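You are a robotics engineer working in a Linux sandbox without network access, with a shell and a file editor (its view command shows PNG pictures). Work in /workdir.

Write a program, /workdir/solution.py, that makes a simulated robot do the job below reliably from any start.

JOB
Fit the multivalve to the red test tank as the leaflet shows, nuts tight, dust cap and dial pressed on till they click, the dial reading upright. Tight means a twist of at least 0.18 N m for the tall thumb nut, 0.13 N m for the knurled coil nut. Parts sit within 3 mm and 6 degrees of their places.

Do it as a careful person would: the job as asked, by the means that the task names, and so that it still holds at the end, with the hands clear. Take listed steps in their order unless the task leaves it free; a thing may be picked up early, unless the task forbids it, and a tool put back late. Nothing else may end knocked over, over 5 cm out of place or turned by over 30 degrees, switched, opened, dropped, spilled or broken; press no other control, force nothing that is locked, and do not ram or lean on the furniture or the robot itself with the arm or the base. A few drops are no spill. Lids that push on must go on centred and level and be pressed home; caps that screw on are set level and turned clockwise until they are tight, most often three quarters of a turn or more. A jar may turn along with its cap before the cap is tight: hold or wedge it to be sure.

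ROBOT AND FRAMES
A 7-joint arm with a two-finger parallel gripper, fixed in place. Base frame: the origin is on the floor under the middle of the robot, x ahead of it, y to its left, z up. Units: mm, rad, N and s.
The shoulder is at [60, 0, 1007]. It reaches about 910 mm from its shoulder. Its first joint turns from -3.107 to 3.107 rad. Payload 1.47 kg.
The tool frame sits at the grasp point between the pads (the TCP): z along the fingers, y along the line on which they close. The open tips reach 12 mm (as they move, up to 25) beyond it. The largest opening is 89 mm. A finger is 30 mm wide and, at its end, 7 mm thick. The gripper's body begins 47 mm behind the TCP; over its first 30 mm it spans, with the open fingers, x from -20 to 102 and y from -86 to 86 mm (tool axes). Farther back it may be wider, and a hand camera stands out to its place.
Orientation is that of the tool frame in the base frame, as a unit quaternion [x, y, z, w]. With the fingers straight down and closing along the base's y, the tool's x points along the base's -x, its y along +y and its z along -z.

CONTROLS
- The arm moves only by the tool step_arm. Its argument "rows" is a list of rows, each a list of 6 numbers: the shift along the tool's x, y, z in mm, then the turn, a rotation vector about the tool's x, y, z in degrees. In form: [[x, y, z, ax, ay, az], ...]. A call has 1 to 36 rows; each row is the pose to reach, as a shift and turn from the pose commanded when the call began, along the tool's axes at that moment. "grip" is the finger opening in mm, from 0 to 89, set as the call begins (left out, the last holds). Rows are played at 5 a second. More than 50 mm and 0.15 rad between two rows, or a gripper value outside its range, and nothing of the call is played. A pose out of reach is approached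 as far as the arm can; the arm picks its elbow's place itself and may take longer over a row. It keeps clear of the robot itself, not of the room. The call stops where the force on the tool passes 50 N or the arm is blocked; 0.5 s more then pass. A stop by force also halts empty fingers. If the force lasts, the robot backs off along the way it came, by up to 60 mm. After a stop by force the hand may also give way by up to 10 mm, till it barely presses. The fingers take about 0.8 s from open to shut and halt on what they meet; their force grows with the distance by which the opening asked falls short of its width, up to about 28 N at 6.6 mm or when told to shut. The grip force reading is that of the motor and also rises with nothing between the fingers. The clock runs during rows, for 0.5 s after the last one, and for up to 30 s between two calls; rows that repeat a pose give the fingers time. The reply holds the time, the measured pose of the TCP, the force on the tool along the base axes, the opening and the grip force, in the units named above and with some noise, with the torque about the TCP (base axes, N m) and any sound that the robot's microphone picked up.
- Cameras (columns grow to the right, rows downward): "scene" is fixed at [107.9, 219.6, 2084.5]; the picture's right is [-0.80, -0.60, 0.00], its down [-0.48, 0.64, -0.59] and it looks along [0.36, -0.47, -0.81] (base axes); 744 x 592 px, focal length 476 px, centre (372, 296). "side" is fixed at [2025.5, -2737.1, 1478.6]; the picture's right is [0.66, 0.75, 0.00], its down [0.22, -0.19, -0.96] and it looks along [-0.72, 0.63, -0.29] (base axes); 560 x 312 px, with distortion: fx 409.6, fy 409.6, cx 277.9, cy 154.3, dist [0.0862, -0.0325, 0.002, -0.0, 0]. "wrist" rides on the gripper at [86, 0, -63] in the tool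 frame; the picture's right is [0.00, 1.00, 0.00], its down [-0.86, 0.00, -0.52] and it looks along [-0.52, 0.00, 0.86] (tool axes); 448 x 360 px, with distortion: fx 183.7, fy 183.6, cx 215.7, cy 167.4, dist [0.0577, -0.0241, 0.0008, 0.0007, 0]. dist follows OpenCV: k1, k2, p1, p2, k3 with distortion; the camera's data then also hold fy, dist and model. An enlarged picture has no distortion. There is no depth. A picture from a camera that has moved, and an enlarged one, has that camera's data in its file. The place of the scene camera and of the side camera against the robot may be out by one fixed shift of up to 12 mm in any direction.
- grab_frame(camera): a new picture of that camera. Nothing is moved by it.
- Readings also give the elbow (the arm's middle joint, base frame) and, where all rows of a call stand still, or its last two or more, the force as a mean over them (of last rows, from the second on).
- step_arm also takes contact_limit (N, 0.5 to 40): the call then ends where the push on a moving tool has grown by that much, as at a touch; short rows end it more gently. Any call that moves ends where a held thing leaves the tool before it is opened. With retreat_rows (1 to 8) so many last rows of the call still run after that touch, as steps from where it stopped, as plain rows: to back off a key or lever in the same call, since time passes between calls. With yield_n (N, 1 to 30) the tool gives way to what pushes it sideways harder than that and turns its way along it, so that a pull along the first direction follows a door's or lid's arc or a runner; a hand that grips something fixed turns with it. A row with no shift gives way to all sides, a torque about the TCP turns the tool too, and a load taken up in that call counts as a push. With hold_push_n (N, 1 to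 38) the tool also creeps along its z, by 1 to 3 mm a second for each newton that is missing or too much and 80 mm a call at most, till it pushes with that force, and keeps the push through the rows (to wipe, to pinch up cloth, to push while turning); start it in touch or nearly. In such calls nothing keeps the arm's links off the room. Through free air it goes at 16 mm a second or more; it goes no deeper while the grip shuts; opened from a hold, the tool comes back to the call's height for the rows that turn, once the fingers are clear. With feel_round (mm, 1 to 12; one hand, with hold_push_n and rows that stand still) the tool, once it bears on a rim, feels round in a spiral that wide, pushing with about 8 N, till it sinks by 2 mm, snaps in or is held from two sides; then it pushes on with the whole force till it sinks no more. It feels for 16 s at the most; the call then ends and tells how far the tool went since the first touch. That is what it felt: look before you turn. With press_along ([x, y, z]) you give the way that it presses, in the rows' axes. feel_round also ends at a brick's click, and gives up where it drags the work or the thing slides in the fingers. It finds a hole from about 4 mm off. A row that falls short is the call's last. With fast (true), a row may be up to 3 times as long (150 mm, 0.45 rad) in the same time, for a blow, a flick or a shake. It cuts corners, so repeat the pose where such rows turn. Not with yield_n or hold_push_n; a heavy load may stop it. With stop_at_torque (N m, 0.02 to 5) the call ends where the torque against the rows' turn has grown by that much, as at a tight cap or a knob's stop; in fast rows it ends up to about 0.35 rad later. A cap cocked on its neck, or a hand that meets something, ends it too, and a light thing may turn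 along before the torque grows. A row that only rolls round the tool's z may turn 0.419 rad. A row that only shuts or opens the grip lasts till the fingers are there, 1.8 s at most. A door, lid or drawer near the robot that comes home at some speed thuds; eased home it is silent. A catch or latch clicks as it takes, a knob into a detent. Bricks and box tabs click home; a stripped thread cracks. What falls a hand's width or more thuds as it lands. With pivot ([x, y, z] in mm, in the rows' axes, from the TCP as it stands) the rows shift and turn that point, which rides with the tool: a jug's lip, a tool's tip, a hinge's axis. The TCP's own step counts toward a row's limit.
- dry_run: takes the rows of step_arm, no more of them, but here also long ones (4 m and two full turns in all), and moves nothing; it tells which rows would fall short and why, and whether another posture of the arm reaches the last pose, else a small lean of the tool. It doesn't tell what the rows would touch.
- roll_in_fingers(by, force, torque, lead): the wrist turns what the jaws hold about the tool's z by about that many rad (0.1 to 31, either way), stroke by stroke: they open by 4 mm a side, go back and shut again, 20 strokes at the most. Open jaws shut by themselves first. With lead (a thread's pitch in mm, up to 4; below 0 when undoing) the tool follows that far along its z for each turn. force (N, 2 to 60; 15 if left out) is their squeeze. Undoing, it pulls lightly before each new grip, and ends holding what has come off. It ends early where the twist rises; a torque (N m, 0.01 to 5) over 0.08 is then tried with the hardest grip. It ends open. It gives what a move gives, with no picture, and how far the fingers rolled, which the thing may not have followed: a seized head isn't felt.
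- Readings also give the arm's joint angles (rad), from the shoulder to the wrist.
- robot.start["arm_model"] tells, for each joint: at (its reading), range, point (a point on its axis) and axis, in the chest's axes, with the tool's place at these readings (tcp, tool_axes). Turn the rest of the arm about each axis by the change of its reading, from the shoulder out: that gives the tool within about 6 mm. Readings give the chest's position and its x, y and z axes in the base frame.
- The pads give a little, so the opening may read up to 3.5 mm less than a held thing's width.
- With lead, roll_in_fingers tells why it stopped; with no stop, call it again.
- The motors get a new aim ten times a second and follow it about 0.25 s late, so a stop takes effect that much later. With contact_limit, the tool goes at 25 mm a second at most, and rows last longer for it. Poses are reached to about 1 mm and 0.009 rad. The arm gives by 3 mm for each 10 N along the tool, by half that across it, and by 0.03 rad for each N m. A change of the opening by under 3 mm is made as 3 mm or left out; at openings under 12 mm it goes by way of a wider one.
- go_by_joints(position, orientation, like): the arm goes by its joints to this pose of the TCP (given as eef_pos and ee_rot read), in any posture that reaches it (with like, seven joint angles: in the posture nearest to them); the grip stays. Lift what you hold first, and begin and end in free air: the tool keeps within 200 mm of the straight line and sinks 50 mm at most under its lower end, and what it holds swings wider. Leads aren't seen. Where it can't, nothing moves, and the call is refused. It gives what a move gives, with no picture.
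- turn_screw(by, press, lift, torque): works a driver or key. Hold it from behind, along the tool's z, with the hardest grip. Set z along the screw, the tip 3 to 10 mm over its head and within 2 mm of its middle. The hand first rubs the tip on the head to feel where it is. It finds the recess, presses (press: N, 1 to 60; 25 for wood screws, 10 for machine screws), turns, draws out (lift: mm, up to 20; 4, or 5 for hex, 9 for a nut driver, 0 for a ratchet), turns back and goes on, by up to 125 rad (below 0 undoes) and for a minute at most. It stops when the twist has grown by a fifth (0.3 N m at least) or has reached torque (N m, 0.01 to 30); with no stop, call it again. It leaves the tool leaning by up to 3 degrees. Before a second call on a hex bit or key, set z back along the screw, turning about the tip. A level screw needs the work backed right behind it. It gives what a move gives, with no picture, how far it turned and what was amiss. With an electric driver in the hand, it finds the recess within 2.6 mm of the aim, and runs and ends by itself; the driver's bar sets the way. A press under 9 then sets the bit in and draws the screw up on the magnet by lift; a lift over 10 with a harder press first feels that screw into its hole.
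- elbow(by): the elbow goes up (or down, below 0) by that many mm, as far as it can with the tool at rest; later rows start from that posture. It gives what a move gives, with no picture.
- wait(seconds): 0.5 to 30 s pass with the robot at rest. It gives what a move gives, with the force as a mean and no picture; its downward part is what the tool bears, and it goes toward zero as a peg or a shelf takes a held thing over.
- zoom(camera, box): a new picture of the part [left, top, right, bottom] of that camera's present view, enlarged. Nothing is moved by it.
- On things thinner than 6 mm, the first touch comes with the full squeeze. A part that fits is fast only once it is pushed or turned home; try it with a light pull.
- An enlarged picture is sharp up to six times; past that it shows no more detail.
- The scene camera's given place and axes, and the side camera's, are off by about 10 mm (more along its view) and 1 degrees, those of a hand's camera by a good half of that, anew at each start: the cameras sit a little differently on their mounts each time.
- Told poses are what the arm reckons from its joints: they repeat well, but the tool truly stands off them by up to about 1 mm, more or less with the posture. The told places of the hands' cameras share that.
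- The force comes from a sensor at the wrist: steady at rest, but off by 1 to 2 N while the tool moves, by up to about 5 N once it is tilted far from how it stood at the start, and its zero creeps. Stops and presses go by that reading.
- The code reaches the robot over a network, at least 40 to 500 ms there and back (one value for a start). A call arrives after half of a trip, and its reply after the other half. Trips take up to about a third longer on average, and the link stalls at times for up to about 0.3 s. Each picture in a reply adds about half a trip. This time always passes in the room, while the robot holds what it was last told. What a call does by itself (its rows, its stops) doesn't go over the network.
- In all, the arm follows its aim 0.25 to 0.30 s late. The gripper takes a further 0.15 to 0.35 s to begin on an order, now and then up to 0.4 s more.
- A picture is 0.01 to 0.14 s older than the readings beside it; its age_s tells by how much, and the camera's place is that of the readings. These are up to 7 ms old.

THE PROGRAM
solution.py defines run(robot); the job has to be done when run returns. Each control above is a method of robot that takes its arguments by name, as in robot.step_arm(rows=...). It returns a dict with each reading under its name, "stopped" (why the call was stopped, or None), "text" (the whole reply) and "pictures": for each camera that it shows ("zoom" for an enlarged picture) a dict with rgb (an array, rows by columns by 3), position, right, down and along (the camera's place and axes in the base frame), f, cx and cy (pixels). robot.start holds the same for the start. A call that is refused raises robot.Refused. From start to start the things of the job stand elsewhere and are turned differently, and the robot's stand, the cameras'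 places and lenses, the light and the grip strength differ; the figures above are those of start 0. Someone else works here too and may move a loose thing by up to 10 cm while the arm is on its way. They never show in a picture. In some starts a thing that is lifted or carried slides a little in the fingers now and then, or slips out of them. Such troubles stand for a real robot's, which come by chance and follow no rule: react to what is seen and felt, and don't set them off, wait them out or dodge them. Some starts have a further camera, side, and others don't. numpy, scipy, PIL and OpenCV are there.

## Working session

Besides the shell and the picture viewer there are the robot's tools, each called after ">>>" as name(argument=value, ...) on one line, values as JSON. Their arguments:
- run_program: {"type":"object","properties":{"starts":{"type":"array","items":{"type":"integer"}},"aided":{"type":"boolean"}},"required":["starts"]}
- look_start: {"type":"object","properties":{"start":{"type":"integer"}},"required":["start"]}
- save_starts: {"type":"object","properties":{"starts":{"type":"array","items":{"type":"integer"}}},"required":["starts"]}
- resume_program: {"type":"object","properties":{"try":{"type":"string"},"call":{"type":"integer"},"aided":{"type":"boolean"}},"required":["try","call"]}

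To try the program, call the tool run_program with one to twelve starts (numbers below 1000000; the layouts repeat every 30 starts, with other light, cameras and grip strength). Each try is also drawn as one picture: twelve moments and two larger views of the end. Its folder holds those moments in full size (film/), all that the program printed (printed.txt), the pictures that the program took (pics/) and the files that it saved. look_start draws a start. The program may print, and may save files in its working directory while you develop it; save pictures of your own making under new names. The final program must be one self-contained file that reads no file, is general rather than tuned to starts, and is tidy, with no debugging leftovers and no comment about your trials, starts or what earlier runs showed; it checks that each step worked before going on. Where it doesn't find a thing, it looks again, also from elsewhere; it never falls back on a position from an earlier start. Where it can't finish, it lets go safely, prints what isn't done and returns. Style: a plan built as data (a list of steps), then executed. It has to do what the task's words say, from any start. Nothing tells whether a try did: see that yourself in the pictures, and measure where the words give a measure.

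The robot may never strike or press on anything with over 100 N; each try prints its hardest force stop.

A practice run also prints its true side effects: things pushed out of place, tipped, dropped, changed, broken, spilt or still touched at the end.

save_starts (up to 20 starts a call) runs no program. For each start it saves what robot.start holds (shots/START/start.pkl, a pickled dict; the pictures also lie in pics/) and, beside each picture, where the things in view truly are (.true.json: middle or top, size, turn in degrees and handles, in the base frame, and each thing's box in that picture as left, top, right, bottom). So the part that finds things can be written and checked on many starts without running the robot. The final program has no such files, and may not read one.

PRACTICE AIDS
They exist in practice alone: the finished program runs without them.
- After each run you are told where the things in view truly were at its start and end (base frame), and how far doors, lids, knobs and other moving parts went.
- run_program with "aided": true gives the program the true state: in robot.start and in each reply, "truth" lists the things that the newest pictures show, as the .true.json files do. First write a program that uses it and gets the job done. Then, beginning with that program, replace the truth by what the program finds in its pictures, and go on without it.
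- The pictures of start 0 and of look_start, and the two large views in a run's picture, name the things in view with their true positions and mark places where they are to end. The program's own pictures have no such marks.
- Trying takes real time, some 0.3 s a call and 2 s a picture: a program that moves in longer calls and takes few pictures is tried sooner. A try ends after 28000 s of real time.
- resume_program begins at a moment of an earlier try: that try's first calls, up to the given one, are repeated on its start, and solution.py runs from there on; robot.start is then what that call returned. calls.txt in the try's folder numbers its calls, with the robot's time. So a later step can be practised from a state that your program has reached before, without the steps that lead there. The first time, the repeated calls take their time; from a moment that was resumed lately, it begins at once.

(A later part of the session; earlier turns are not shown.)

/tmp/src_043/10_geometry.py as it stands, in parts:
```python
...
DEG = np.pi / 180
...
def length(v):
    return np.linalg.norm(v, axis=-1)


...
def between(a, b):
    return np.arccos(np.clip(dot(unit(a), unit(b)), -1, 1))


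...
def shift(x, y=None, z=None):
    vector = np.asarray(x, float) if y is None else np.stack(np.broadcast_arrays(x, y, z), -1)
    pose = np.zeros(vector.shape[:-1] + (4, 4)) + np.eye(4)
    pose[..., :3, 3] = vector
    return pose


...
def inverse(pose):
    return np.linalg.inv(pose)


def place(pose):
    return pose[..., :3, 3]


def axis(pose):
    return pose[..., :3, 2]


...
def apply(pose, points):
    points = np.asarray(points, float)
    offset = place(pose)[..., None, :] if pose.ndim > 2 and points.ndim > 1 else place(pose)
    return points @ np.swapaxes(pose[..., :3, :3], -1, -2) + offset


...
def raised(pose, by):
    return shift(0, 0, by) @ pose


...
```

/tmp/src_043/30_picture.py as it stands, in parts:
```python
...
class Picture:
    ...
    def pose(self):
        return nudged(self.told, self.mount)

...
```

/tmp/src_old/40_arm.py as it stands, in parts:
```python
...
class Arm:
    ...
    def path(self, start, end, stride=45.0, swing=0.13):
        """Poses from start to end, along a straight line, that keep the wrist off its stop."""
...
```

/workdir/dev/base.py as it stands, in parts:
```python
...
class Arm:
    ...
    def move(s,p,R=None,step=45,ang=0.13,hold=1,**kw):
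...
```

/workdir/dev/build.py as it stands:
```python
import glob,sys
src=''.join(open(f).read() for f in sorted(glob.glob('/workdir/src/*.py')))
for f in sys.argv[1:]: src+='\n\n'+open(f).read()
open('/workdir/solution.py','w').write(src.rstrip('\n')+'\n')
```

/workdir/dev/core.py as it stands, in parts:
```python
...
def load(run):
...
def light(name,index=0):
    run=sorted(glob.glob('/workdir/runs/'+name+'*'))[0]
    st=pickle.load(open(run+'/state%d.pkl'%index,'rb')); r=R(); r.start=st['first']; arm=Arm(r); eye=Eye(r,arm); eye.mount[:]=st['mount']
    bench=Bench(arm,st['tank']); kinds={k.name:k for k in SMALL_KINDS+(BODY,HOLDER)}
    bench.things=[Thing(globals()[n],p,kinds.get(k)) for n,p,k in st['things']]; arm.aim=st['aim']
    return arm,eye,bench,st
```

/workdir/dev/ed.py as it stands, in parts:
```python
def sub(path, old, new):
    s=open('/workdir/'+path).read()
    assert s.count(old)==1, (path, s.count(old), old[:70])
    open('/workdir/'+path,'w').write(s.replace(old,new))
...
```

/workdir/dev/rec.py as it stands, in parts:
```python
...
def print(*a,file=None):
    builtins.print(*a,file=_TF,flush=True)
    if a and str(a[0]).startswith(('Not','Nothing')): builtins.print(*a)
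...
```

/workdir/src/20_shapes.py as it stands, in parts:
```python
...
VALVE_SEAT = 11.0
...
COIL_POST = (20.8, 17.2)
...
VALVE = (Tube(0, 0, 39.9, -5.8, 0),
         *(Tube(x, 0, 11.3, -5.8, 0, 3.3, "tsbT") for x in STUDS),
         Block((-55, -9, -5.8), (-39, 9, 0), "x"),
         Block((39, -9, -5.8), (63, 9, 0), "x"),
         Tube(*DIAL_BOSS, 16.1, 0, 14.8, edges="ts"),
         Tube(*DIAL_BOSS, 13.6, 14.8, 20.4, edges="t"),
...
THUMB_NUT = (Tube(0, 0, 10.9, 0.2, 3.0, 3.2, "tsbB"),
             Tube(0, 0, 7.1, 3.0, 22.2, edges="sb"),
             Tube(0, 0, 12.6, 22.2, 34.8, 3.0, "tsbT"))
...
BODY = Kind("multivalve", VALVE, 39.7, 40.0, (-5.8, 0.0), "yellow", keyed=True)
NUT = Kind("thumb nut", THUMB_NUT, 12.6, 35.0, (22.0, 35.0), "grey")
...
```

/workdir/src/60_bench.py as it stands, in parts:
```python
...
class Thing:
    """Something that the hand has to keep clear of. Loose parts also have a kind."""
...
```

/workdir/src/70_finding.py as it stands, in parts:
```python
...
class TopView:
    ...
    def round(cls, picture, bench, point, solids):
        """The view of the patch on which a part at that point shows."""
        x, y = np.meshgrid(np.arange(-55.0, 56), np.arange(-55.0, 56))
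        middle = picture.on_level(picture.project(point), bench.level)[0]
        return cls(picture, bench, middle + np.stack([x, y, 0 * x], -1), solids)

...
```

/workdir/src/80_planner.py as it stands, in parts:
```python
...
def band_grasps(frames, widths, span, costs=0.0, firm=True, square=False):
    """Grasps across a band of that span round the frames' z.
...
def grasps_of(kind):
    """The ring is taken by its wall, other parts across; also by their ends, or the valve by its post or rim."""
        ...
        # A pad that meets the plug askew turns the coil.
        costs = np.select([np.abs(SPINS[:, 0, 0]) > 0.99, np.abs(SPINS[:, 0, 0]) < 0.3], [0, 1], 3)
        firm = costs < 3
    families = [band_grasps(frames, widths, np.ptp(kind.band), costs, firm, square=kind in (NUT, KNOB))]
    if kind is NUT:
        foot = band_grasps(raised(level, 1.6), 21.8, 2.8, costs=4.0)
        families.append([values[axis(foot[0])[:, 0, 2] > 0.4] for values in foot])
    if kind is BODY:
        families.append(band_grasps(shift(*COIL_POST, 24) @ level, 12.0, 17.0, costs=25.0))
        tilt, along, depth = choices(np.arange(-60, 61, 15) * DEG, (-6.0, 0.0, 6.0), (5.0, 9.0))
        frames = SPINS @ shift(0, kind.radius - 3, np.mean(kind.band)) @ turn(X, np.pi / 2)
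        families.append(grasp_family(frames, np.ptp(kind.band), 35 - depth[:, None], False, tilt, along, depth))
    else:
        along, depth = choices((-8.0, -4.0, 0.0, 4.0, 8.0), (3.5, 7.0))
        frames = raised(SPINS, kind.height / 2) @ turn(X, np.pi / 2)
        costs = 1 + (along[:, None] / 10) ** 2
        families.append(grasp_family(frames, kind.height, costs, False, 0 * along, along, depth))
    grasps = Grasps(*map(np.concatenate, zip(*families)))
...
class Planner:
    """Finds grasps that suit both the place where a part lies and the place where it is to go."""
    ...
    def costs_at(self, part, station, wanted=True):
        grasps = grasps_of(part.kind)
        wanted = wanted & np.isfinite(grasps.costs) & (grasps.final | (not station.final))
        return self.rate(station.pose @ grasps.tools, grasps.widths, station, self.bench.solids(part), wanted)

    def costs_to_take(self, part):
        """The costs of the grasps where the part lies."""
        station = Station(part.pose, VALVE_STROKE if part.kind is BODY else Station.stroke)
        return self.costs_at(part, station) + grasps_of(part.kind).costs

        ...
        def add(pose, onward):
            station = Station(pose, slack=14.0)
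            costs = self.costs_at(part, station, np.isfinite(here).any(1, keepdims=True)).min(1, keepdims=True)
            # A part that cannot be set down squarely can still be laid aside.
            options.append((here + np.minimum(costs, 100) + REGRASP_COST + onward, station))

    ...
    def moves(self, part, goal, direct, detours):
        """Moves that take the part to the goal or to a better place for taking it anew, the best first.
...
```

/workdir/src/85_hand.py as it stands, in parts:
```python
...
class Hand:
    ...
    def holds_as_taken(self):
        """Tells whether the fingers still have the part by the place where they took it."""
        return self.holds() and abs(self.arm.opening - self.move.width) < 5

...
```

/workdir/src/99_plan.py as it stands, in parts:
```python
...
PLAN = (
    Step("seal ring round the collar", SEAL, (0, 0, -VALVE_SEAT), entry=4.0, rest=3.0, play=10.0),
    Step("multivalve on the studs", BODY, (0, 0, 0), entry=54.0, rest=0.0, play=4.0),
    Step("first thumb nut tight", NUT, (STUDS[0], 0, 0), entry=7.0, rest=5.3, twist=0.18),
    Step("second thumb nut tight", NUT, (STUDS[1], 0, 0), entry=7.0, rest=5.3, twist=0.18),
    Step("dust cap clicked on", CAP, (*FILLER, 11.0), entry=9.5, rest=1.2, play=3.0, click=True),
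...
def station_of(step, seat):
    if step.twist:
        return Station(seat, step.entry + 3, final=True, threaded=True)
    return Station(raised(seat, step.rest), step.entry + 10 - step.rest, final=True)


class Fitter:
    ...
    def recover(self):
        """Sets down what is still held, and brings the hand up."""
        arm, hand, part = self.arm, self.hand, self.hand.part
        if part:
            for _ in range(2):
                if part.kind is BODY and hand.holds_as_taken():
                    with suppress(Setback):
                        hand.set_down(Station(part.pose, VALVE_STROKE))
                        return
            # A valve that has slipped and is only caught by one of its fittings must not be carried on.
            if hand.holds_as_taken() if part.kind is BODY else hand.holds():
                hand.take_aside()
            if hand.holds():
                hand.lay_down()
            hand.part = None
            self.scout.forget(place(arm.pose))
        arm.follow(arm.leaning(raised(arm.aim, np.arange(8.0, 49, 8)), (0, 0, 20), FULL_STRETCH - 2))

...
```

```bash
cd /workdir && cat > dev/t39.py <<'E'
import sys,time; sys.path.insert(0,'/workdir/dev')
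from core import *
cases=pickle.load(open('/workdir/dev/valves.pkl','rb')); g=grasps_of(BODY); seen=set()
kinds={THUMB_NUT:NUT}
for c in cases:
    if len(sys.argv)>1 and c['name'] not in sys.argv: continue
    key=(c['name'][:3],tuple(c['truth']['centre']))
    if key in seen: continue
    seen.add(key)
    arm,eye,bench,st=light(('059' if c['name'][:3]=='334' else '060')+'_start'+c['name'][:3],1)
    bench.things=[Thing(globals()[n],p) for n,p in c['solids']]; part=bench.add(VALVE,c['pose'],BODY)
    pl=Planner(arm,bench); goal=station_of(PLAN[1],raised(bench.tank,VALVE_SEAT)); t=time.time()
    here=pl.costs_to_take(part); there=pl.costs_at(part,goal); once=here+there
    out=[]
    for m in islice(pl.moves(part,goal,True,0),3):
        tool=part.pose@m.grasp
        out.append('w%.0f lean%.0f %s'%(m.width,between(axis(tool),-Z)/DEG,'goal' if m.station is goal else str(apply(inverse(bench.tank),place(m.station.pose))[:2].round().astype(int).tolist())+'%.1f'%axis(m.station.pose)[2]))
    print(c['name'],apply(inverse(bench.tank),place(part.pose))[:2].round(),'r%.0f'%length((place(part.pose)-arm.shoulder)[:2]),'here %.0f once %.0f'%(here.min(),once.min()),out,'%.0f s'%(time.time()-t),flush=True)
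E
timeout 570 python3 dev/t39.py
```

```text
210/114 [127.  49.] r794 here 1 once inf ['w79 lean26 [201, -49]-0.8', 'w79 lean36 [201, -49]-0.8', 'w79 lean26 [-183, 119]-0.8'] 6 s
211/87 [132. 107.] r772 here 5 once inf ['w79 lean19 [-195, 119]0.5', 'w79 lean19 [-195, 119]0.5', 'w79 lean19 [-195, -109]0.5'] 6 s
211/279 [-150. -171.] r382 here 3 once 9 ['w79 lean31 goal', 'w79 lean47 goal', 'w12 lean44 goal'] 3 s
212/116 [ 1. -0.] r676 here 2 once 4 ['w79 lean0 goal', 'w79 lean0 goal', 'w79 lean0 goal'] 2 s
213/88 [161. 152.] r820 here 7 once inf ['w79 lean31 [141, -49]0.5', 'w79 lean31 [141, -49]0.5', 'w79 lean31 [-195, 35]0.5'] 7 s
213/175 [144. -43.] r677 here 2 once 18 ['w79 lean32 goal', 'w12 lean17 goal', 'w12 lean40 goal'] 3 s
213/283 [-174.   33.] r531 here 3 once 11 ['w79 lean31 goal', 'w79 lean16 goal', 'w12 lean44 goal'] 3 s
214/116 [109. 176.] r787 here 26 once inf ['w12 lean25 [129, 119]0.5', 'w12 lean18 [129, 119]0.5', 'w12 lean18 [129, 119]0.5'] 6 s
214/198 [ -34. -180.] r412 here 2 once 10 ['w79 lean21 goal', 'w79 lean32 goal', 'w79 lean30 goal'] 3 s
215/86 [-151. -162.] r330 here 2 once 9 ['w79 lean38 goal', 'w79 lean53 goal', 'w79 lean35 goal'] 2 s
216/103 [191. 162.] r882 here 30 once 32 ['w12 lean53 goal', 'w12 lean54 goal', 'w12 lean55 goal'] 3 s
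216/155 [139. -21.] r716 here 4 once 12 ['w79 lean32 goal', 'w12 lean52 goal', 'w12 lean54 goal'] 3 s
216/203 [-113. -132.] r461 here 2 once 29 ['w12 lean53 goal', 'w12 lean53 goal', 'w12 lean55 goal'] 3 s
216/266 [-195.  129.] r657 here 1 once 10 ['w79 lean54 goal', 'w79 lean56 goal', 'w12 lean55 goal'] 3 s
217/142 [150. 141.] r824 here 31 once inf ['w6 lean35 [225, -73]0.5', 'w6 lean31 [225, -73]0.5', 'w6 lean31 [-39, -169]0.5'] 6 s
217/183 [223. -81.] r727 here 14 once 28 ['w12 lean23 goal', 'w12 lean39 goal', 'w12 lean23 goal'] 2 s
217/234 [ -25. -199.] r458 here 1 once 7 ['w79 lean47 goal', 'w79 lean56 goal', 'w79 lean56 goal'] 2 s
218/110 [122.  75.] r808 here 1 once 9 ['w79 lean26 goal', 'w79 lean40 goal', 'w79 lean35 goal'] 2 s
219/88 [143.  25.] r655 here 25 once 27 ['w12 lean22 goal', 'w12 lean37 goal', 'w12 lean29 goal'] 2 s
219/216 [-190.   57.] r423 here 3 once 12 ['w79 lean17 goal', 'w12 lean18 goal', 'w12 lean15 goal'] 2 s
220/90 [0. 0.] r497 here 2 once 4 ['w79 lean0 goal', 'w79 lean0 goal', 'w79 lean0 goal'] 5 s
221/110 [ 99. 180.] r814 here 12 once 20 ['w79 lean35 goal', 'w79 lean35 goal', 'w12 lean46 goal'] 2 s
334/13 [163. 167.] r808 here 14 once inf ['w79 lean28 [237, -133]-0.6', 'w79 lean28 [57, -145]-0.6', 'w79 lean28 [237, -133]-0.6'] 5 s
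334/48 [155. 177.] r811 here 12 once inf ['w79 lean31 [237, -133]-0.6', 'w79 lean31 [237, -133]-0.6'] 5 s
```

```bash
cd /workdir && for f in runs/0[3-6]*/trace.txt; do awk -v F=$(dirname $f | sed 's/runs.//') '/take multivalve/{t=$0; sub(/.*lean/,"lean",t); took=0} /  took/{ if(t!="") took=1} /in hand/{ih=$0} /Setback|let go/{ if(took&&t!=""){ o=$0; sub(/^\[[^]]*\] */,"",o); if (t !~ /lean 0 w79|lean [0-9] w79/) print F, t, "=>", o}; if($0 !~ /no way/) t=""; took=0}' $f; done | grep -v induced | cut -c1-150 | sort -k4,4 -s | tail -70
```

```text
034_start8 lean 37 w79 -> goal => let go [4, 0]
035_start11 lean 22 w79 -> goal => let go [4, 0]
035_start13 lean 15 w79 -> goal => let go [4, 0]
035_start17 lean 22 w79 -> goal => let go [4, 0]
035_start18 lean 37 w79 -> goal => let go [4, 0]
035_start19 lean 22 w79 -> goal => let go [4, 0]
035_start37 lean 30 w79 -> goal => let go [4, 0]
035_start46 lean 15 w79 -> goal => let go [4, 0]
035_start6 lean 30 w79 -> goal => let go [4, 0]
035_start7 lean 30 w79 -> goal => Setback: the multivalve has turned in the fingers.
035_start7 lean 30 w79 -> goal => let go [4, 0]
035_start8 lean 37 w79 -> goal => Setback: the part slipped out of the fingers.
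038_start1 lean 32 w79 -> goal => let go [4, 0]
038_start14 lean 17 w79 -> goal => let go [4, 0]
039_start60 lean 37 w79 -> goal => let go [4, 0]
039_start61 lean 22 w79 -> goal => let go [4, 0]
039_start63 lean 22 w79 -> goal => let go [4, 0]
039_start64 lean 15 w79 -> goal => let go [4, 0]
039_start66 lean 30 w79 -> goal => let go [4, 0]
039_start67 lean 30 w79 -> goal => let go [4, 0]
039_start68 lean 37 w79 -> goal => let go [4, 0]
039_start69 lean 15 w79 -> goal => let go [4, 0]
039_start71 lean 23 w79 -> goal => let go [4, 0]
040_start62 lean 38 w79 -> goal => let go [4, 0]
040_start73 lean 15 w79 -> goal => let go [4, 0]
040_start75 lean 30 w79 -> goal => let go [4, 0]
040_start76 lean 15 w79 -> goal => let go [4, 0]
040_start77 lean 23 w79 -> goal => let go [4, 0]
040_start78 lean 37 w79 -> goal => let go [4, 0]
041_start79 lean 23 w79 -> goal => let go [4, 0]
041_start90 lean 37 w79 -> goal => let go [4, 0]
041_start91 lean 23 w79 -> goal => let go [4, 0]
041_start93 lean 23 w79 -> goal => let go [4, 0]
041_start97 lean 30 w79 -> goal => let go [4, 0]
042_start120 lean 37 w79 -> goal => let go [4, 0]
042_start121 lean 22 w79 -> goal => let go [4, 0]
042_start122 lean 37 w79 -> goal => let go [4, 0]
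042_start123 lean 23 w79 -> goal => let go [4, 0]
042_start124 lean 14 w79 -> goal => let go [4, 0]
042_start127 lean 30 w79 -> goal => let go [4, 0]
042_start133 lean 15 w79 -> goal => let go [4, 0]
042_start136 lean 15 w79 -> goal => let go [4, 0]
042_start138 lean 37 w79 -> goal => let go [4, 0]
043_start127 lean 30 w79 -> goal => Setback: the arm did not get through: it fell short.
043_start128 lean 37 w79 -> goal => let go [4, 0]
043_start138 lean 37 w79 -> goal => let go [4, 0]
043_start150 lean 37 w79 -> goal => let go [4, 0]
043_start151 lean 23 w79 -> goal => let go [4, 0]
043_start152 lean 37 w79 -> goal => let go [4, 0]
043_start156 lean 30 w79 -> goal => let go [4, 0]
043_start159 lean 15 w79 -> goal => let go [4, 0]
043_start161 lean 23 w79 -> goal => let go [4, 0]
045_start201 lean 30 w79 -> goal => let go [4, 0]
045_start202 lean 23 w79 -> goal => let go [4, 0]
045_start206 lean 22 w79 -> goal => let go [4, 0]
045_start207 lean 30 w79 -> goal => let go [4, 0]
045_start209 lean 30 w79 -> goal => let go [4, 0]
045_start26 lean 22 w79 -> goal => let go [4, 0]
045_start29 lean 30 w79 -> goal => let go [4, 0]
048_start300 lean 37 w79 -> goal => let go [4, 0]
048_start308 lean 37 w79 -> goal => let go [4, 0]
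059_start334 lean 31 w79 -> ([-207, -157], -1) => let go [-201, -162]
059_start334 lean 27 w79 -> goal => let go [4, 0]
060_start211 lean 19 w79 -> ([141, -49], 1) => let go [151, -48]
060_start211 lean 39 w79 -> goal => let go [4, 0]
060_start213 lean 31 w79 -> ([141, -49], 1) => let go [151, -48]
060_start213 lean 22 w79 -> goal => let go [4, 0]
060_start214 lean 27 w79 -> goal => let go [4, 0]
060_start216 lean 54 w79 -> goal => let go [4, 0]
060_start219 lean 14 w79 -> goal => let go [4, 0]
```

```bash
cd /workdir && for f in runs/0[3-6]*/trace.txt; do awk -v F=$(dirname $f | sed 's/runs.//') '/take multivalve/{t=$0; sub(/.*lean/,"lean",t); took=0} /  took/{ if(t!="") took=1} /Setback|let go/{ if(took&&t!=""){ o=$0; sub(/^\[[^]]*\] */,"",o); if (t !~ /w79/) print F, t, "=>", o}; t=""; took=0}' $f; done | cut -c1-150; sed -n '/take multivalve \[149, 34\]/,+14p' runs/060_start219/trace.txt | cut -c1-170
```

```text
038_start3 lean 25 w12 -> goal => let go [4, 0]
059_start334 lean 45 w6 -> ([-207, -155], 1) => let go [-204, -146]
060_start211 lean 23 w12 -> goal => Setback: the multivalve has turned in the fingers.
060_start213 lean 17 w12 -> goal => Setback: the multivalve has turned in the fingers.
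060_start214 lean 38 w12 -> ([129, 119], 1) => Setback: the multivalve has turned in the fingers.
060_start216 lean 55 w12 -> goal => Setback: the multivalve has turned in the fingers.
060_start216 lean 52 w12 -> goal => Setback: the multivalve has turned in the fingers.
060_start216 lean 54 w12 -> goal => Setback: the multivalve has turned in the fingers.
060_start217 lean 35 w6 -> ([225, -73], 1) => let go [235, -74]
060_start217 lean 32 w12 -> goal => Setback: the multivalve has turned in the fingers.
060_start219 lean 22 w12 -> goal => Setback: the multivalve has turned in the fingers.
[179 t437] take multivalve [149, 34] lean 22 w12 -> goal
[184 t445]   reach_round q0.55 n429 [-0.4 -0.6  0.4  0.2  0.2 -0.4] 
[186 t449]   lower False left [-0.19  0.03 -0.18] dF [-0.2 -0.2 -0.1]
[188 t454]   took 12.0
[191 t458]   in hand [0.37 1.06 3.62] [ 0.08 18.7  -0.03] q0.55 
[191 t458]   base q0.75 n162 [-0.59 -0.1   0.06 -0.05 -0.02 -0.03]
[193 t460]   in hand [0. 0. 0.] [ 0. -0.  0.] q0.31 
Setback: the multivalve has turned in the fingers.
[197 t467]   in hand [0. 0. 0.] [ 0. -0.  0.] q0.27 
[201 t470]   in hand [0. 0. 0.] [ 0. -0.  0.] q0.28 
[206 t481]   lower True left [ 0.08 -0.05 79.96] dF [0.09 0.23 0.17]
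[207 t482]   put aside [-198, 45]
[211 t488] visit [-198, 46] 250 True
[215 t492] visit [-192, 61] 220 True
[218 t498] visit [-192, 61] 220 True
```

```bash
cd /workdir && python3 - <<'E'
import sys; sys.path.insert(0,'dev')
from ed import block, sub
sub('src/80_planner.py','''        families.append(band_grasps(shift(*COIL_POST, 24) @ level, 12.0, 17.0, costs=25.0))
''','''        # The valve may swing when it hangs by its post, so that grasp only serves to get it into the open.
        families.append(band_grasps(shift(*COIL_POST, 24) @ level, 12.0, 17.0, costs=50.0, firm=False))
''')
sub('src/99_plan.py','''                if part.kind is BODY and hand.holds_as_taken():
                    with''','''                if part.kind is BODY and hand.move.station.final and hand.holds_as_taken():
                    with''')
E
timeout 400 python3 dev/t39.py 214/116 216/103 216/203 217/183 219/88 217/142 213/175; python3 dev/build.py dev/rec.py dev/trace.py dev/drop.py
```

```text
213/175 [144. -43.] r677 here 2 once 18 ['w79 lean32 goal'] 2 s
214/116 [109. 176.] r787 here 35 once inf ['w6 lean39 [141, -49]0.5', 'w6 lean39 [237, -133]0.5', 'w12 lean25 [129, 119]0.5'] 3 s
216/103 [191. 162.] r882 here 55 once inf ['w12 lean46 [-123, 119]0.5', 'w12 lean46 [225, -61]0.5', 'w12 lean53 [-195, 119]0.5'] 5 s
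216/203 [-113. -132.] r461 here 2 once inf ['w79 lean22 [-123, -133]0.5', 'w79 lean22 [-123, -133]0.5', 'w79 lean18 [-113, -132]0.5'] 10 s
217/142 [150. 141.] r824 here 31 once inf ['w6 lean35 [225, -73]0.5', 'w6 lean31 [225, -73]0.5', 'w6 lean31 [-39, -169]0.5'] 3 s
217/183 [223. -81.] r727 here 14 once inf ['w79 lean35 [223, -81]0.5', 'w79 lean35 [225, -73]0.5', 'w79 lean35 [223, -81]0.5'] 7 s
219/88 [143.  25.] r655 here 32 once inf ['w6 lean35 [129, 119]0.5', 'w6 lean35 [129, 119]0.5', 'w6 lean35 [-171, 83]0.5'] 9 s
```

>>> run_program(starts=[210,215,216,217,218,219,221,222,223,224,225,226], aided=true)

```text
start 210: the program ran to its end; ended at 556 s after 260 calls; force stops 0; side effects: none; picture: runs/061_start210/film.png
truly, at the start (base frame, mm): seal ring middle [746.0, -152.0, 753.0], turned -45.0 degrees; multivalve middle [908.0, -88.0, 799.0], turned -45.0 degrees; valve coil middle [575.0, 217.0, 754.0], turned 79.0 degrees; tall thumb nut middle [773.0, -60.0, 753.0], turned 175.0 degrees; tall thumb nut middle [595.0, 118.0, 753.0], turned -162.0 degrees; dust cap middle [450.0, 61.0, 748.0], turned -84.0 degrees; level dial middle [644.0, 150.0, 748.0], turned 41.0 degrees; knurled coil nut middle [576.0, 6.0, 747.0], turned -159.0 degrees
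truly, at the end (base frame, mm): seal ring middle [728.0, 34.0, 812.0], turned -46.0 degrees; multivalve middle [689.0, 263.0, 778.0], turned -116.0 degrees; valve coil middle [575.0, 217.0, 754.0], turned 79.0 degrees; tall thumb nut middle [649.0, -90.0, 752.0], turned 20.0 degrees; tall thumb nut middle [595.0, 118.0, 753.0], turned -162.0 degrees; dust cap middle [450.0, 61.0, 748.0], turned -84.0 degrees; level dial middle [644.0, 150.0, 748.0], turned 41.0 degrees; knurled coil nut middle [576.0, 6.0, 747.0], turned -159.0 degrees; multivalve leaflet middle [964.0, 112.0, 873.0], turned -38.0 degrees
Not done: multivalve on the studs, first thumb nut tight, second thumb nut tight, dust cap clicked on, dial clicked on upright, coil on its post, coil nut tight

start 215: the program ran to its end; ended at 482 s after 205 calls; force stops 0; side effects: none; picture: runs/061_start215/film.png
truly, at the start (base frame, mm): seal ring middle [677.0, 23.0, 753.0], turned -4.0 degrees; multivalve middle [754.0, 180.0, 799.0], turned 0.0 degrees; valve coil middle [574.0, 287.0, 754.0], turned -11.0 degrees; tall thumb nut middle [389.0, 243.0, 753.0], turned -124.0 degrees; tall thumb nut middle [600.0, -27.0, 753.0], turned -109.0 degrees; dust cap middle [764.0, -3.0, 748.0], turned -132.0 degrees; level dial middle [462.0, 9.0, 748.0], turned 16.0 degrees; knurled coil nut middle [410.0, 76.0, 747.0], turned 1.0 degrees
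truly, at the end (base frame, mm): seal ring middle [540.0, 140.0, 812.0], turned -16.0 degrees; multivalve middle [544.0, 140.0, 810.0], turned 0.0 degrees; valve coil middle [574.0, 287.0, 754.0], turned -11.0 degrees; tall thumb nut middle [389.0, 243.0, 753.0], turned -124.0 degrees; tall thumb nut middle [600.0, -27.0, 753.0], turned -109.0 degrees; dust cap middle [764.0, -3.0, 748.0], turned -132.0 degrees; level dial middle [462.0, 9.0, 748.0], turned 16.0 degrees; knurled coil nut middle [410.0, 76.0, 747.0], turned 1.0 degrees; multivalve leaflet middle [550.0, 448.0, 873.0], turned -2.0 degrees
Not ok end

start 216: the program ran to its end; ended at 417 s after 209 calls; force stops 0; side effects: none; picture: runs/061_start216/film.png
truly, at the start (base frame, mm): seal ring middle [708.0, -120.0, 753.0], turned -42.0 degrees; multivalve middle [873.0, -52.0, 799.0], turned -45.0 degrees; valve coil middle [442.0, 104.0, 754.0], turned -22.0 degrees; tall thumb nut middle [619.0, 209.0, 753.0], turned -180.0 degrees; tall thumb nut middle [529.0, 197.0, 753.0], turned 167.0 degrees; dust cap middle [553.0, 138.0, 748.0], turned 128.0 degrees; level dial middle [531.0, -24.0, 748.0], turned 119.0 degrees; knurled coil nut middle [464.0, 191.0, 747.0], turned -112.0 degrees
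truly, at the end (base frame, mm): seal ring middle [693.0, 70.0, 812.0], turned -37.0 degrees; multivalve middle [948.0, 84.0, 778.0], turned -128.0 degrees; valve coil middle [442.0, 104.0, 754.0], turned -22.0 degrees; tall thumb nut middle [619.0, 209.0, 753.0], turned -180.0 degrees; tall thumb nut middle [529.0, 197.0, 753.0], turned 167.0 degrees; dust cap middle [553.0, 138.0, 748.0], turned 128.0 degrees; level dial middle [531.0, -24.0, 748.0], turned 119.0 degrees; knurled coil nut middle [464.0, 191.0, 747.0], turned -112.0 degrees
Not done: multivalve on the studs, first thumb nut tight, second thumb nut tight, dust cap clicked on, dial clicked on upright, coil on its post, coil nut tight

start 217: the program ran to its end; ended at 444 s after 196 calls; force stops 0; side effects: none; picture: runs/061_start217/film.png
truly, at the start (base frame, mm): seal ring middle [585.0, 370.0, 753.0], turned 0.0 degrees; multivalve middle [654.0, 530.0, 799.0], turned 0.0 degrees; valve coil middle [541.0, 538.0, 754.0], turned -171.0 degrees; tall thumb nut middle [305.0, 419.0, 753.0], turned -22.0 degrees; dust cap middle [243.0, 356.0, 748.0], turned -147.0 degrees; level dial middle [300.0, 488.0, 748.0], turned 7.0 degrees; knurled coil nut middle [252.0, 458.0, 747.0], turned 91.0 degrees
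truly, at the end (base frame, mm): multivalve middle [444.0, 489.0, 810.0], turned 0.0 degrees; valve coil middle [582.0, 451.0, 754.0], turned -149.0 degrees; tall thumb nut middle [305.0, 419.0, 753.0], turned -22.0 degrees; dust cap middle [243.0, 356.0, 748.0], turned -147.0 degrees; level dial middle [300.0, 488.0, 748.0], turned 7.0 degrees; knurled coil nut middle [252.0, 458.0, 747.0], turned 91.0 degrees; multivalve leaflet middle [547.0, 786.0, 873.0], turned 5.0 degrees
Not ok end

start 218: the program ran to its end; ended at 377 s after 187 calls; force stops 0; side effects: none; picture: runs/061_start218/film.png
truly, at the start (base frame, mm): seal ring middle [746.0, -152.0, 753.0], turned -45.0 degrees; multivalve middle [908.0, -88.0, 799.0], turned -45.0 degrees; valve coil middle [592.0, 187.0, 754.0], turned 26.0 degrees; tall thumb nut middle [602.0, 103.0, 753.0], turned 138.0 degrees; tall thumb nut middle [679.0, -173.0, 753.0], turned 42.0 degrees; dust cap middle [586.0, -55.0, 748.0], turned 163.0 degrees; level dial middle [657.0, 234.0, 748.0], turned -78.0 degrees; knurled coil nut middle [811.0, -123.0, 747.0], turned -10.0 degrees
truly, at the end (base frame, mm): seal ring middle [728.0, 35.0, 812.0], turned -45.0 degrees; multivalve middle [989.0, 67.0, 778.0], turned -51.0 degrees; valve coil middle [592.0, 187.0, 754.0], turned 26.0 degrees; tall thumb nut middle [602.0, 103.0, 753.0], turned 138.0 degrees; tall thumb nut middle [679.0, -173.0, 753.0], turned 42.0 degrees; dust cap middle [586.0, -55.0, 748.0], turned 163.0 degrees; level dial middle [657.0, 234.0, 748.0], turned -78.0 degrees; knurled coil nut middle [811.0, -123.0, 747.0], turned -10.0 degrees; multivalve leaflet middle [1004.0, 264.0, 873.0], turned -53.0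 degrees
Not done: multivalve on the studs, first thumb nut tight, second thumb nut tight, dust cap clicked on, dial clicked on upright, coil on its post, coil nut tight

start 219: the program ran to its end; ended at 250 s after 127 calls; force stops 0; side effects: none; picture: runs/061_start219/film.png
truly, at the start (base frame, mm): seal ring middle [635.0, 170.0, 753.0], turned 0.0 degrees; multivalve middle [704.0, 330.0, 799.0], turned 0.0 degrees; valve coil middle [381.0, 166.0, 754.0], turned -69.0 degrees; tall thumb nut middle [273.0, 169.0, 753.0], turned 69.0 degrees; tall thumb nut middle [496.0, 131.0, 753.0], turned -1.0 degrees; dust cap middle [600.0, 95.0, 748.0], turned 14.0 degrees; level dial middle [545.0, 381.0, 750.0], turned 133.0 degrees; knurled coil nut middle [543.0, 159.0, 747.0], turned -156.0 degrees
truly, at the end (base frame, mm): multivalve middle [494.0, 290.0, 810.0], turned 0.0 degrees; valve coil middle [381.0, 166.0, 754.0], turned -69.0 degrees; tall thumb nut middle [273.0, 169.0, 753.0], turned 69.0 degrees; tall thumb nut middle [496.0, 131.0, 753.0], turned -1.0 degrees; knurled coil nut middle [543.0, 159.0, 747.0], turned -156.0 degrees; multivalve leaflet middle [555.0, 580.0, 873.0], turned 11.0 degrees
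Not ok end

start 221: the program ran to its end; ended at 438 s after 271 calls; force stops 0; side effects: none; picture: runs/061_start221/film.png
truly, at the start (base frame, mm): seal ring middle [485.0, 420.0, 753.0], turned 0.0 degrees; multivalve middle [554.0, 580.0, 799.0], turned 0.0 degrees; valve coil middle [162.0, 675.0, 754.0], turned -133.0 degrees; tall thumb nut middle [217.0, 566.0, 753.0], turned -176.0 degrees; tall thumb nut middle [157.0, 588.0, 753.0], turned -138.0 degrees; dust cap middle [187.0, 453.0, 748.0], turned -35.0 degrees; level dial middle [488.0, 487.0, 748.0], turned 9.0 degrees; knurled coil nut middle [176.0, 383.0, 747.0], turned -118.0 degrees
truly, at the end (base frame, mm): seal ring middle [341.0, 540.0, 812.0], turned 3.0 degrees; multivalve middle [344.0, 540.0, 810.0], turned 0.0 degrees; valve coil middle [162.0, 675.0, 754.0], turned -133.0 degrees; tall thumb nut middle [217.0, 566.0, 753.0], turned -176.0 degrees; tall thumb nut middle [157.0, 588.0, 753.0], turned -138.0 degrees; dust cap middle [187.0, 453.0, 748.0], turned -35.0 degrees; level dial middle [488.0, 487.0, 748.0], turned 9.0 degrees; knurled coil nut middle [176.0, 383.0, 747.0], turned -118.0 degrees; multivalve leaflet middle [299.0, 840.0, 873.0], turned -5.0 degrees
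Not ok end

start 222: the program ran to its end; ended at 291 s after 138 calls; force stops 0; side effects: none; picture: runs/061_start222/film.png
truly, at the start (base frame, mm): seal ring middle [605.0, -81.0, 753.0], turned -45.0 degrees; multivalve middle [767.0, -17.0, 799.0], turned -45.0 degrees; valve coil middle [389.0, 86.0, 754.0], turned -93.0 degrees; tall thumb nut middle [433.0, 37.0, 753.0], turned 177.0 degrees; tall thumb nut middle [369.0, 247.0, 753.0], turned -162.0 degrees; dust cap middle [512.0, 203.0, 748.0], turned -15.0 degrees; level dial middle [391.0, 177.0, 748.0], turned -161.0 degrees; knurled coil nut middle [479.0, 7.0, 747.0], turned -60.0 degrees; multivalve leaflet middle [777.0, 284.0, 873.0], turned -59.0 degrees
truly, at the end (base frame, mm): multivalve middle [590.0, 104.0, 810.0], turned -45.0 degrees; valve coil middle [389.0, 86.0, 754.0], turned -93.0 degrees; tall thumb nut middle [433.0, 37.0, 753.0], turned 177.0 degrees; tall thumb nut middle [369.0, 247.0, 753.0], turned -162.0 degrees; dust cap middle [512.0, 203.0, 748.0], turned -15.0 degrees; level dial middle [391.0, 177.0, 748.0], turned -161.0 degrees; knurled coil nut middle [479.0, 7.0, 747.0], turned -60.0 degrees; multivalve leaflet middle [803.0, 299.0, 873.0], turned -51.0 degrees
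Not ok end

start 223: the program ran to its end; ended at 372 s after 184 calls; force stops 0; side effects: none; picture: runs/061_start223/film.png
truly, at the start (base frame, mm): seal ring middle [640.0, -46.0, 753.0], turned -45.0 degrees; multivalve middle [802.0, 19.0, 799.0], turned -45.0 degrees; valve coil middle [553.0, 218.0, 754.0], turned 55.0 degrees; tall thumb nut middle [418.0, 196.0, 753.0], turned 112.0 degrees; tall thumb nut middle [641.0, 278.0, 753.0], turned -116.0 degrees; dust cap middle [526.0, 336.0, 748.0], turned -143.0 degrees; level dial middle [476.0, 151.0, 748.0], turned 30.0 degrees; knurled coil nut middle [526.0, 17.0, 747.0], turned 109.0 degrees
truly, at the end (base frame, mm): seal ring middle [623.0, 141.0, 812.0], turned -49.0 degrees; multivalve middle [808.0, 158.0, 777.0], turned -128.0 degrees; valve coil middle [553.0, 218.0, 754.0], turned 55.0 degrees; tall thumb nut middle [418.0, 196.0, 753.0], turned 112.0 degrees; tall thumb nut middle [641.0, 278.0, 753.0], turned -116.0 degrees; dust cap middle [526.0, 336.0, 748.0], turned -143.0 degrees; level dial middle [476.0, 151.0, 748.0], turned 30.0 degrees; knurled coil nut middle [526.0, 17.0, 747.0], turned 109.0 degrees; multivalve leaflet middle [827.0, 387.0, 873.0], turned -32.0 degrees
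Not done: multivalve on the studs, first thumb nut tight, second thumb nut tight, dust cap clicked on, dial clicked on upright, coil on its post, coil nut tight

start 224: the program ran to its end; ended at 361 s after 145 calls; force stops 0; side effects: none; picture: runs/061_start224/film.png
truly, at the start (base frame, mm): seal ring middle [370.0, 265.0, 753.0], turned -90.0 degrees; multivalve middle [530.0, 196.0, 799.0], turned -90.0 degrees; valve coil middle [444.0, 546.0, 754.0], turned -167.0 degrees; tall thumb nut middle [538.0, 549.0, 753.0], turned 148.0 degrees; tall thumb nut middle [361.0, 404.0, 753.0], turned -97.0 degrees; dust cap middle [541.0, 298.0, 748.0], turned 85.0 degrees; level dial middle [632.0, 360.0, 748.0], turned -173.0 degrees; knurled coil nut middle [402.0, 643.0, 747.0], turned -4.0 degrees
truly, at the end (base frame, mm): seal ring middle [490.0, 409.0, 812.0], turned -90.0 degrees; multivalve middle [491.0, 406.0, 810.0], turned -90.0 degrees; valve coil middle [444.0, 546.0, 754.0], turned -167.0 degrees; tall thumb nut middle [336.0, 560.0, 752.0], turned -79.0 degrees; tall thumb nut middle [361.0, 404.0, 753.0], turned -97.0 degrees; dust cap middle [504.0, 312.0, 748.0], turned 90.0 degrees; level dial middle [632.0, 360.0, 748.0], turned -173.0 degrees; knurled coil nut middle [402.0, 643.0, 747.0], turned -4.0 degrees; multivalve leaflet middle [788.0, 393.0, 873.0], turned -89.0 degrees
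Not ok end

start 225: the program ran to its end; ended at 283 s after 137 calls; force stops 0; side effects: none; picture: runs/061_start225/film.png
truly, at the start (base frame, mm): seal ring middle [713.0, -193.0, 753.0], turned -48.0 degrees; multivalve middle [873.0, -123.0, 799.0], turned -45.0 degrees; valve coil middle [611.0, 155.0, 754.0], turned -82.0 degrees; tall thumb nut middle [468.0, -12.0, 753.0], turned 169.0 degrees; tall thumb nut middle [542.0, -46.0, 753.0], turned 91.0 degrees; dust cap middle [520.0, 162.0, 748.0], turned -29.0 degrees; level dial middle [529.0, 70.0, 748.0], turned -63.0 degrees; knurled coil nut middle [434.0, 39.0, 747.0], turned -144.0 degrees
truly, at the end (base frame, mm): multivalve middle [696.0, -3.0, 810.0], turned -45.0 degrees; valve coil middle [611.0, 155.0, 754.0], turned -82.0 degrees; tall thumb nut middle [468.0, -12.0, 753.0], turned 169.0 degrees; tall thumb nut middle [542.0, -46.0, 753.0], turned 91.0 degrees; dust cap middle [520.0, 162.0, 748.0], turned -29.0 degrees; level dial middle [529.0, 70.0, 748.0], turned -63.0 degrees; knurled coil nut middle [434.0, 39.0, 747.0], turned -144.0 degrees; multivalve leaflet middle [855.0, 194.0, 873.0], turned -59.0 degrees
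Not ok end

start 226: the program ran to its end; ended at 286 s after 127 calls; force stops 0; side effects: none; picture: runs/061_start226/film.png
truly, at the start (base frame, mm): seal ring middle [640.0, -117.0, 753.0], turned -45.0 degrees; multivalve middle [802.0, -52.0, 799.0], turned -45.0 degrees; valve coil middle [548.0, -42.0, 754.0], turned -3.0 degrees; tall thumb nut middle [569.0, 230.0, 753.0], turned -91.0 degrees; tall thumb nut middle [482.0, 29.0, 753.0], turned 121.0 degrees; dust cap middle [466.0, -30.0, 748.0], turned 23.0 degrees; level dial middle [430.0, 126.0, 748.0], turned 36.0 degrees; knurled coil nut middle [394.0, 54.0, 747.0], turned -137.0 degrees
truly, at the end (base frame, mm): multivalve middle [625.0, 68.0, 810.0], turned -45.0 degrees; valve coil middle [548.0, -42.0, 754.0], turned -3.0 degrees; tall thumb nut middle [569.0, 230.0, 753.0], turned -91.0 degrees; tall thumb nut middle [482.0, 29.0, 753.0], turned 121.0 degrees; dust cap middle [466.0, -30.0, 748.0], turned 23.0 degrees; level dial middle [430.0, 126.0, 748.0], turned 36.0 degrees; knurled coil nut middle [394.0, 54.0, 747.0], turned -137.0 degrees; multivalve leaflet middle [867.0, 138.0, 873.0], turned -46.0 degrees
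Not ok end
```

```bash
cd /workdir && python3 dev/build.py; for s in 210 216 218 223; do echo "=== $s"; sed -n '/DROP/,$p' runs/061_start$s/trace.txt | grep -v " see \| base \|visit\|trim\|lower False" | cut -c1-170 | uniq | awk '!(/no way to take/ && c++>1)' | head -40; done; for s in 215 217 219 221 222 224 225 226; do echo "== $s"; grep "DROP\|fallen\|take multi\|Setback" runs/061_start$s/trace.txt | cut -c1-120 | sed -n '/DROP/,$p' | grep -v induced | uniq | head -9; done
```

```text
=== 210
[99 t197] DROP multivalve [115.  70.  67.] -> [([130.0, 56.0, -23.0], 146)]
Setback: induced.
[119 t225]   fallen multivalve ['0.68/741'] (array([131.,  56., -24.]), 146, '') 370 s
[124 t258] take multivalve [131, 56] lean 26 w79 -> ([-183, 119], -1)
[129 t273]   reach_round q0.71 n287 [-0.4  0.2 -0.   0.2  0.5  0.2] 
[133 t285]   took 79.2
[137 t295]   in hand [ 0.92  0.08 -0.39] [-0.11  0.76  0.29] q0.84 
[139 t301]   lower True left [-0.34  0.06  9.33] dF [0.1 0.1 1.1]
[141 t305]   let go [-176, 113]
[158 t329]   fallen multivalve ['0.67/913'] (array([-189.,  134.,  -32.]), 155, '') 97 s
Setback: there is no way to take the multivalve.
Not done: multivalve on the studs, first thumb nut tight, second thumb nut tight, dust cap clicked on, dial clicked on upright, coil on its post, coil nut tight
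[260 t556] end real 1218
=== 216
[86 t174] DROP multivalve [24. 22. 93.] -> [([173.0, 190.0, -31.0], 155)]
Setback: induced.
[106 t202]   fallen multivalve ['0.75/774'] (array([172., 190., -34.]), 156, '') 377 s
Setback: there is no way to take the multivalve.
Not done: multivalve on the studs, first thumb nut tight, second thumb nut tight, dust cap clicked on, dial clicked on upright, coil on its post, coil nut tight
[209 t417] end real 1019
=== 218
[68 t147] DROP multivalve [99. 73. 67.] -> [([162.0, 206.0, -32.0], 155)]
Setback: induced.
[88 t174]   fallen multivalve ['0.64/600'] (array([162., 207., -32.]), 157, '') 350 s
Setback: there is no way to take the multivalve.
Not done: multivalve on the studs, first thumb nut tight, second thumb nut tight, dust cap clicked on, dial clicked on upright, coil on its post, coil nut tight
[187 t377] end real 966
=== 223
== 215
[155 t357] DROP multivalve [ 0.  0. 93.] -> [([5.0, 0.0, 0.0], 0)]
[178 t400]   fallen multivalve ['0.61/1291'] (array([ 5., -0.,  0.]), 0, '') 216 s
[182 t434] take multivalve [5, 0] lean 0 w79 -> goal
== 217
[123 t278] DROP multivalve [84. 78. 80.] -> [([171.0, 127.0, -40.0], 59)]
[143 t307]   fallen multivalve ['0.59/1384'] (array([170., 127., -39.]), 60, '') 289 s
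[149 t340] take multivalve [170, 128] lean 31 w79 -> ([129, 119], 1)
[175 t392] take multivalve [124, 127] lean 28 w79 -> goal
== 219
[74 t138] DROP multivalve [130.  67.  67.] -> [([155.0, 132.0, -40.0], 59)]
[94 t163]   fallen multivalve ['0.59/1366'] (array([156., 133., -40.]), 59, '') 385 s
[106 t199] take multivalve [156, 134] lean 32 w79 -> goal
== 221
[75 t143] DROP multivalve [32. 11. 93.] -> [([205.0, 100.0, -32.0], 134)]
[124 t216]   fallen multivalve ['0.65/936'] (array([206.,  99., -33.]), 133, '') 371 s
[128 t249] take multivalve [205, 100] lean 54 w6 -> ([45, -145], -1)
[154 t304] take multivalve [40, -138] lean 47 w6 -> ([-171, -25], 1)
Setback: there is no way to look at the multivalve.
[250 t389] take multivalve [-164, -32] lean 32 w79 -> goal
== 222
== 224
[97 t235] DROP multivalve [164.  59.  68.] -> [([112.0, 74.0, -40.0], 59)]
[117 t270]   fallen multivalve ['0.57/1350'] (array([111.,  73., -39.]), 60, '') 364 s
[124 t304] take multivalve [111, 74] lean 21 w79 -> goal
== 225
[90 t174] DROP multivalve [83. 77. 68.] -> [([104.0, 80.0, -34.0], 52)]
[110 t201]   fallen multivalve ['0.64/1297'] (array([105.,  81., -33.]), 52, '') 370 s
[117 t234] take multivalve [105, 81] lean 56 w79 -> goal
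[117 t234] take multivalve [105, 81] lean 48 w79 -> goal
== 226
[77 t167] DROP multivalve [ 0.  0. 93.] -> [([4.0, 0.0, 1.0], 0)]
[102 t214]   fallen multivalve ['0.66/1264'] (array([ 4., -0.,  0.]), 0, '') 349 s
[106 t247] take multivalve [4, 0] lean 0 w79 -> goal
```

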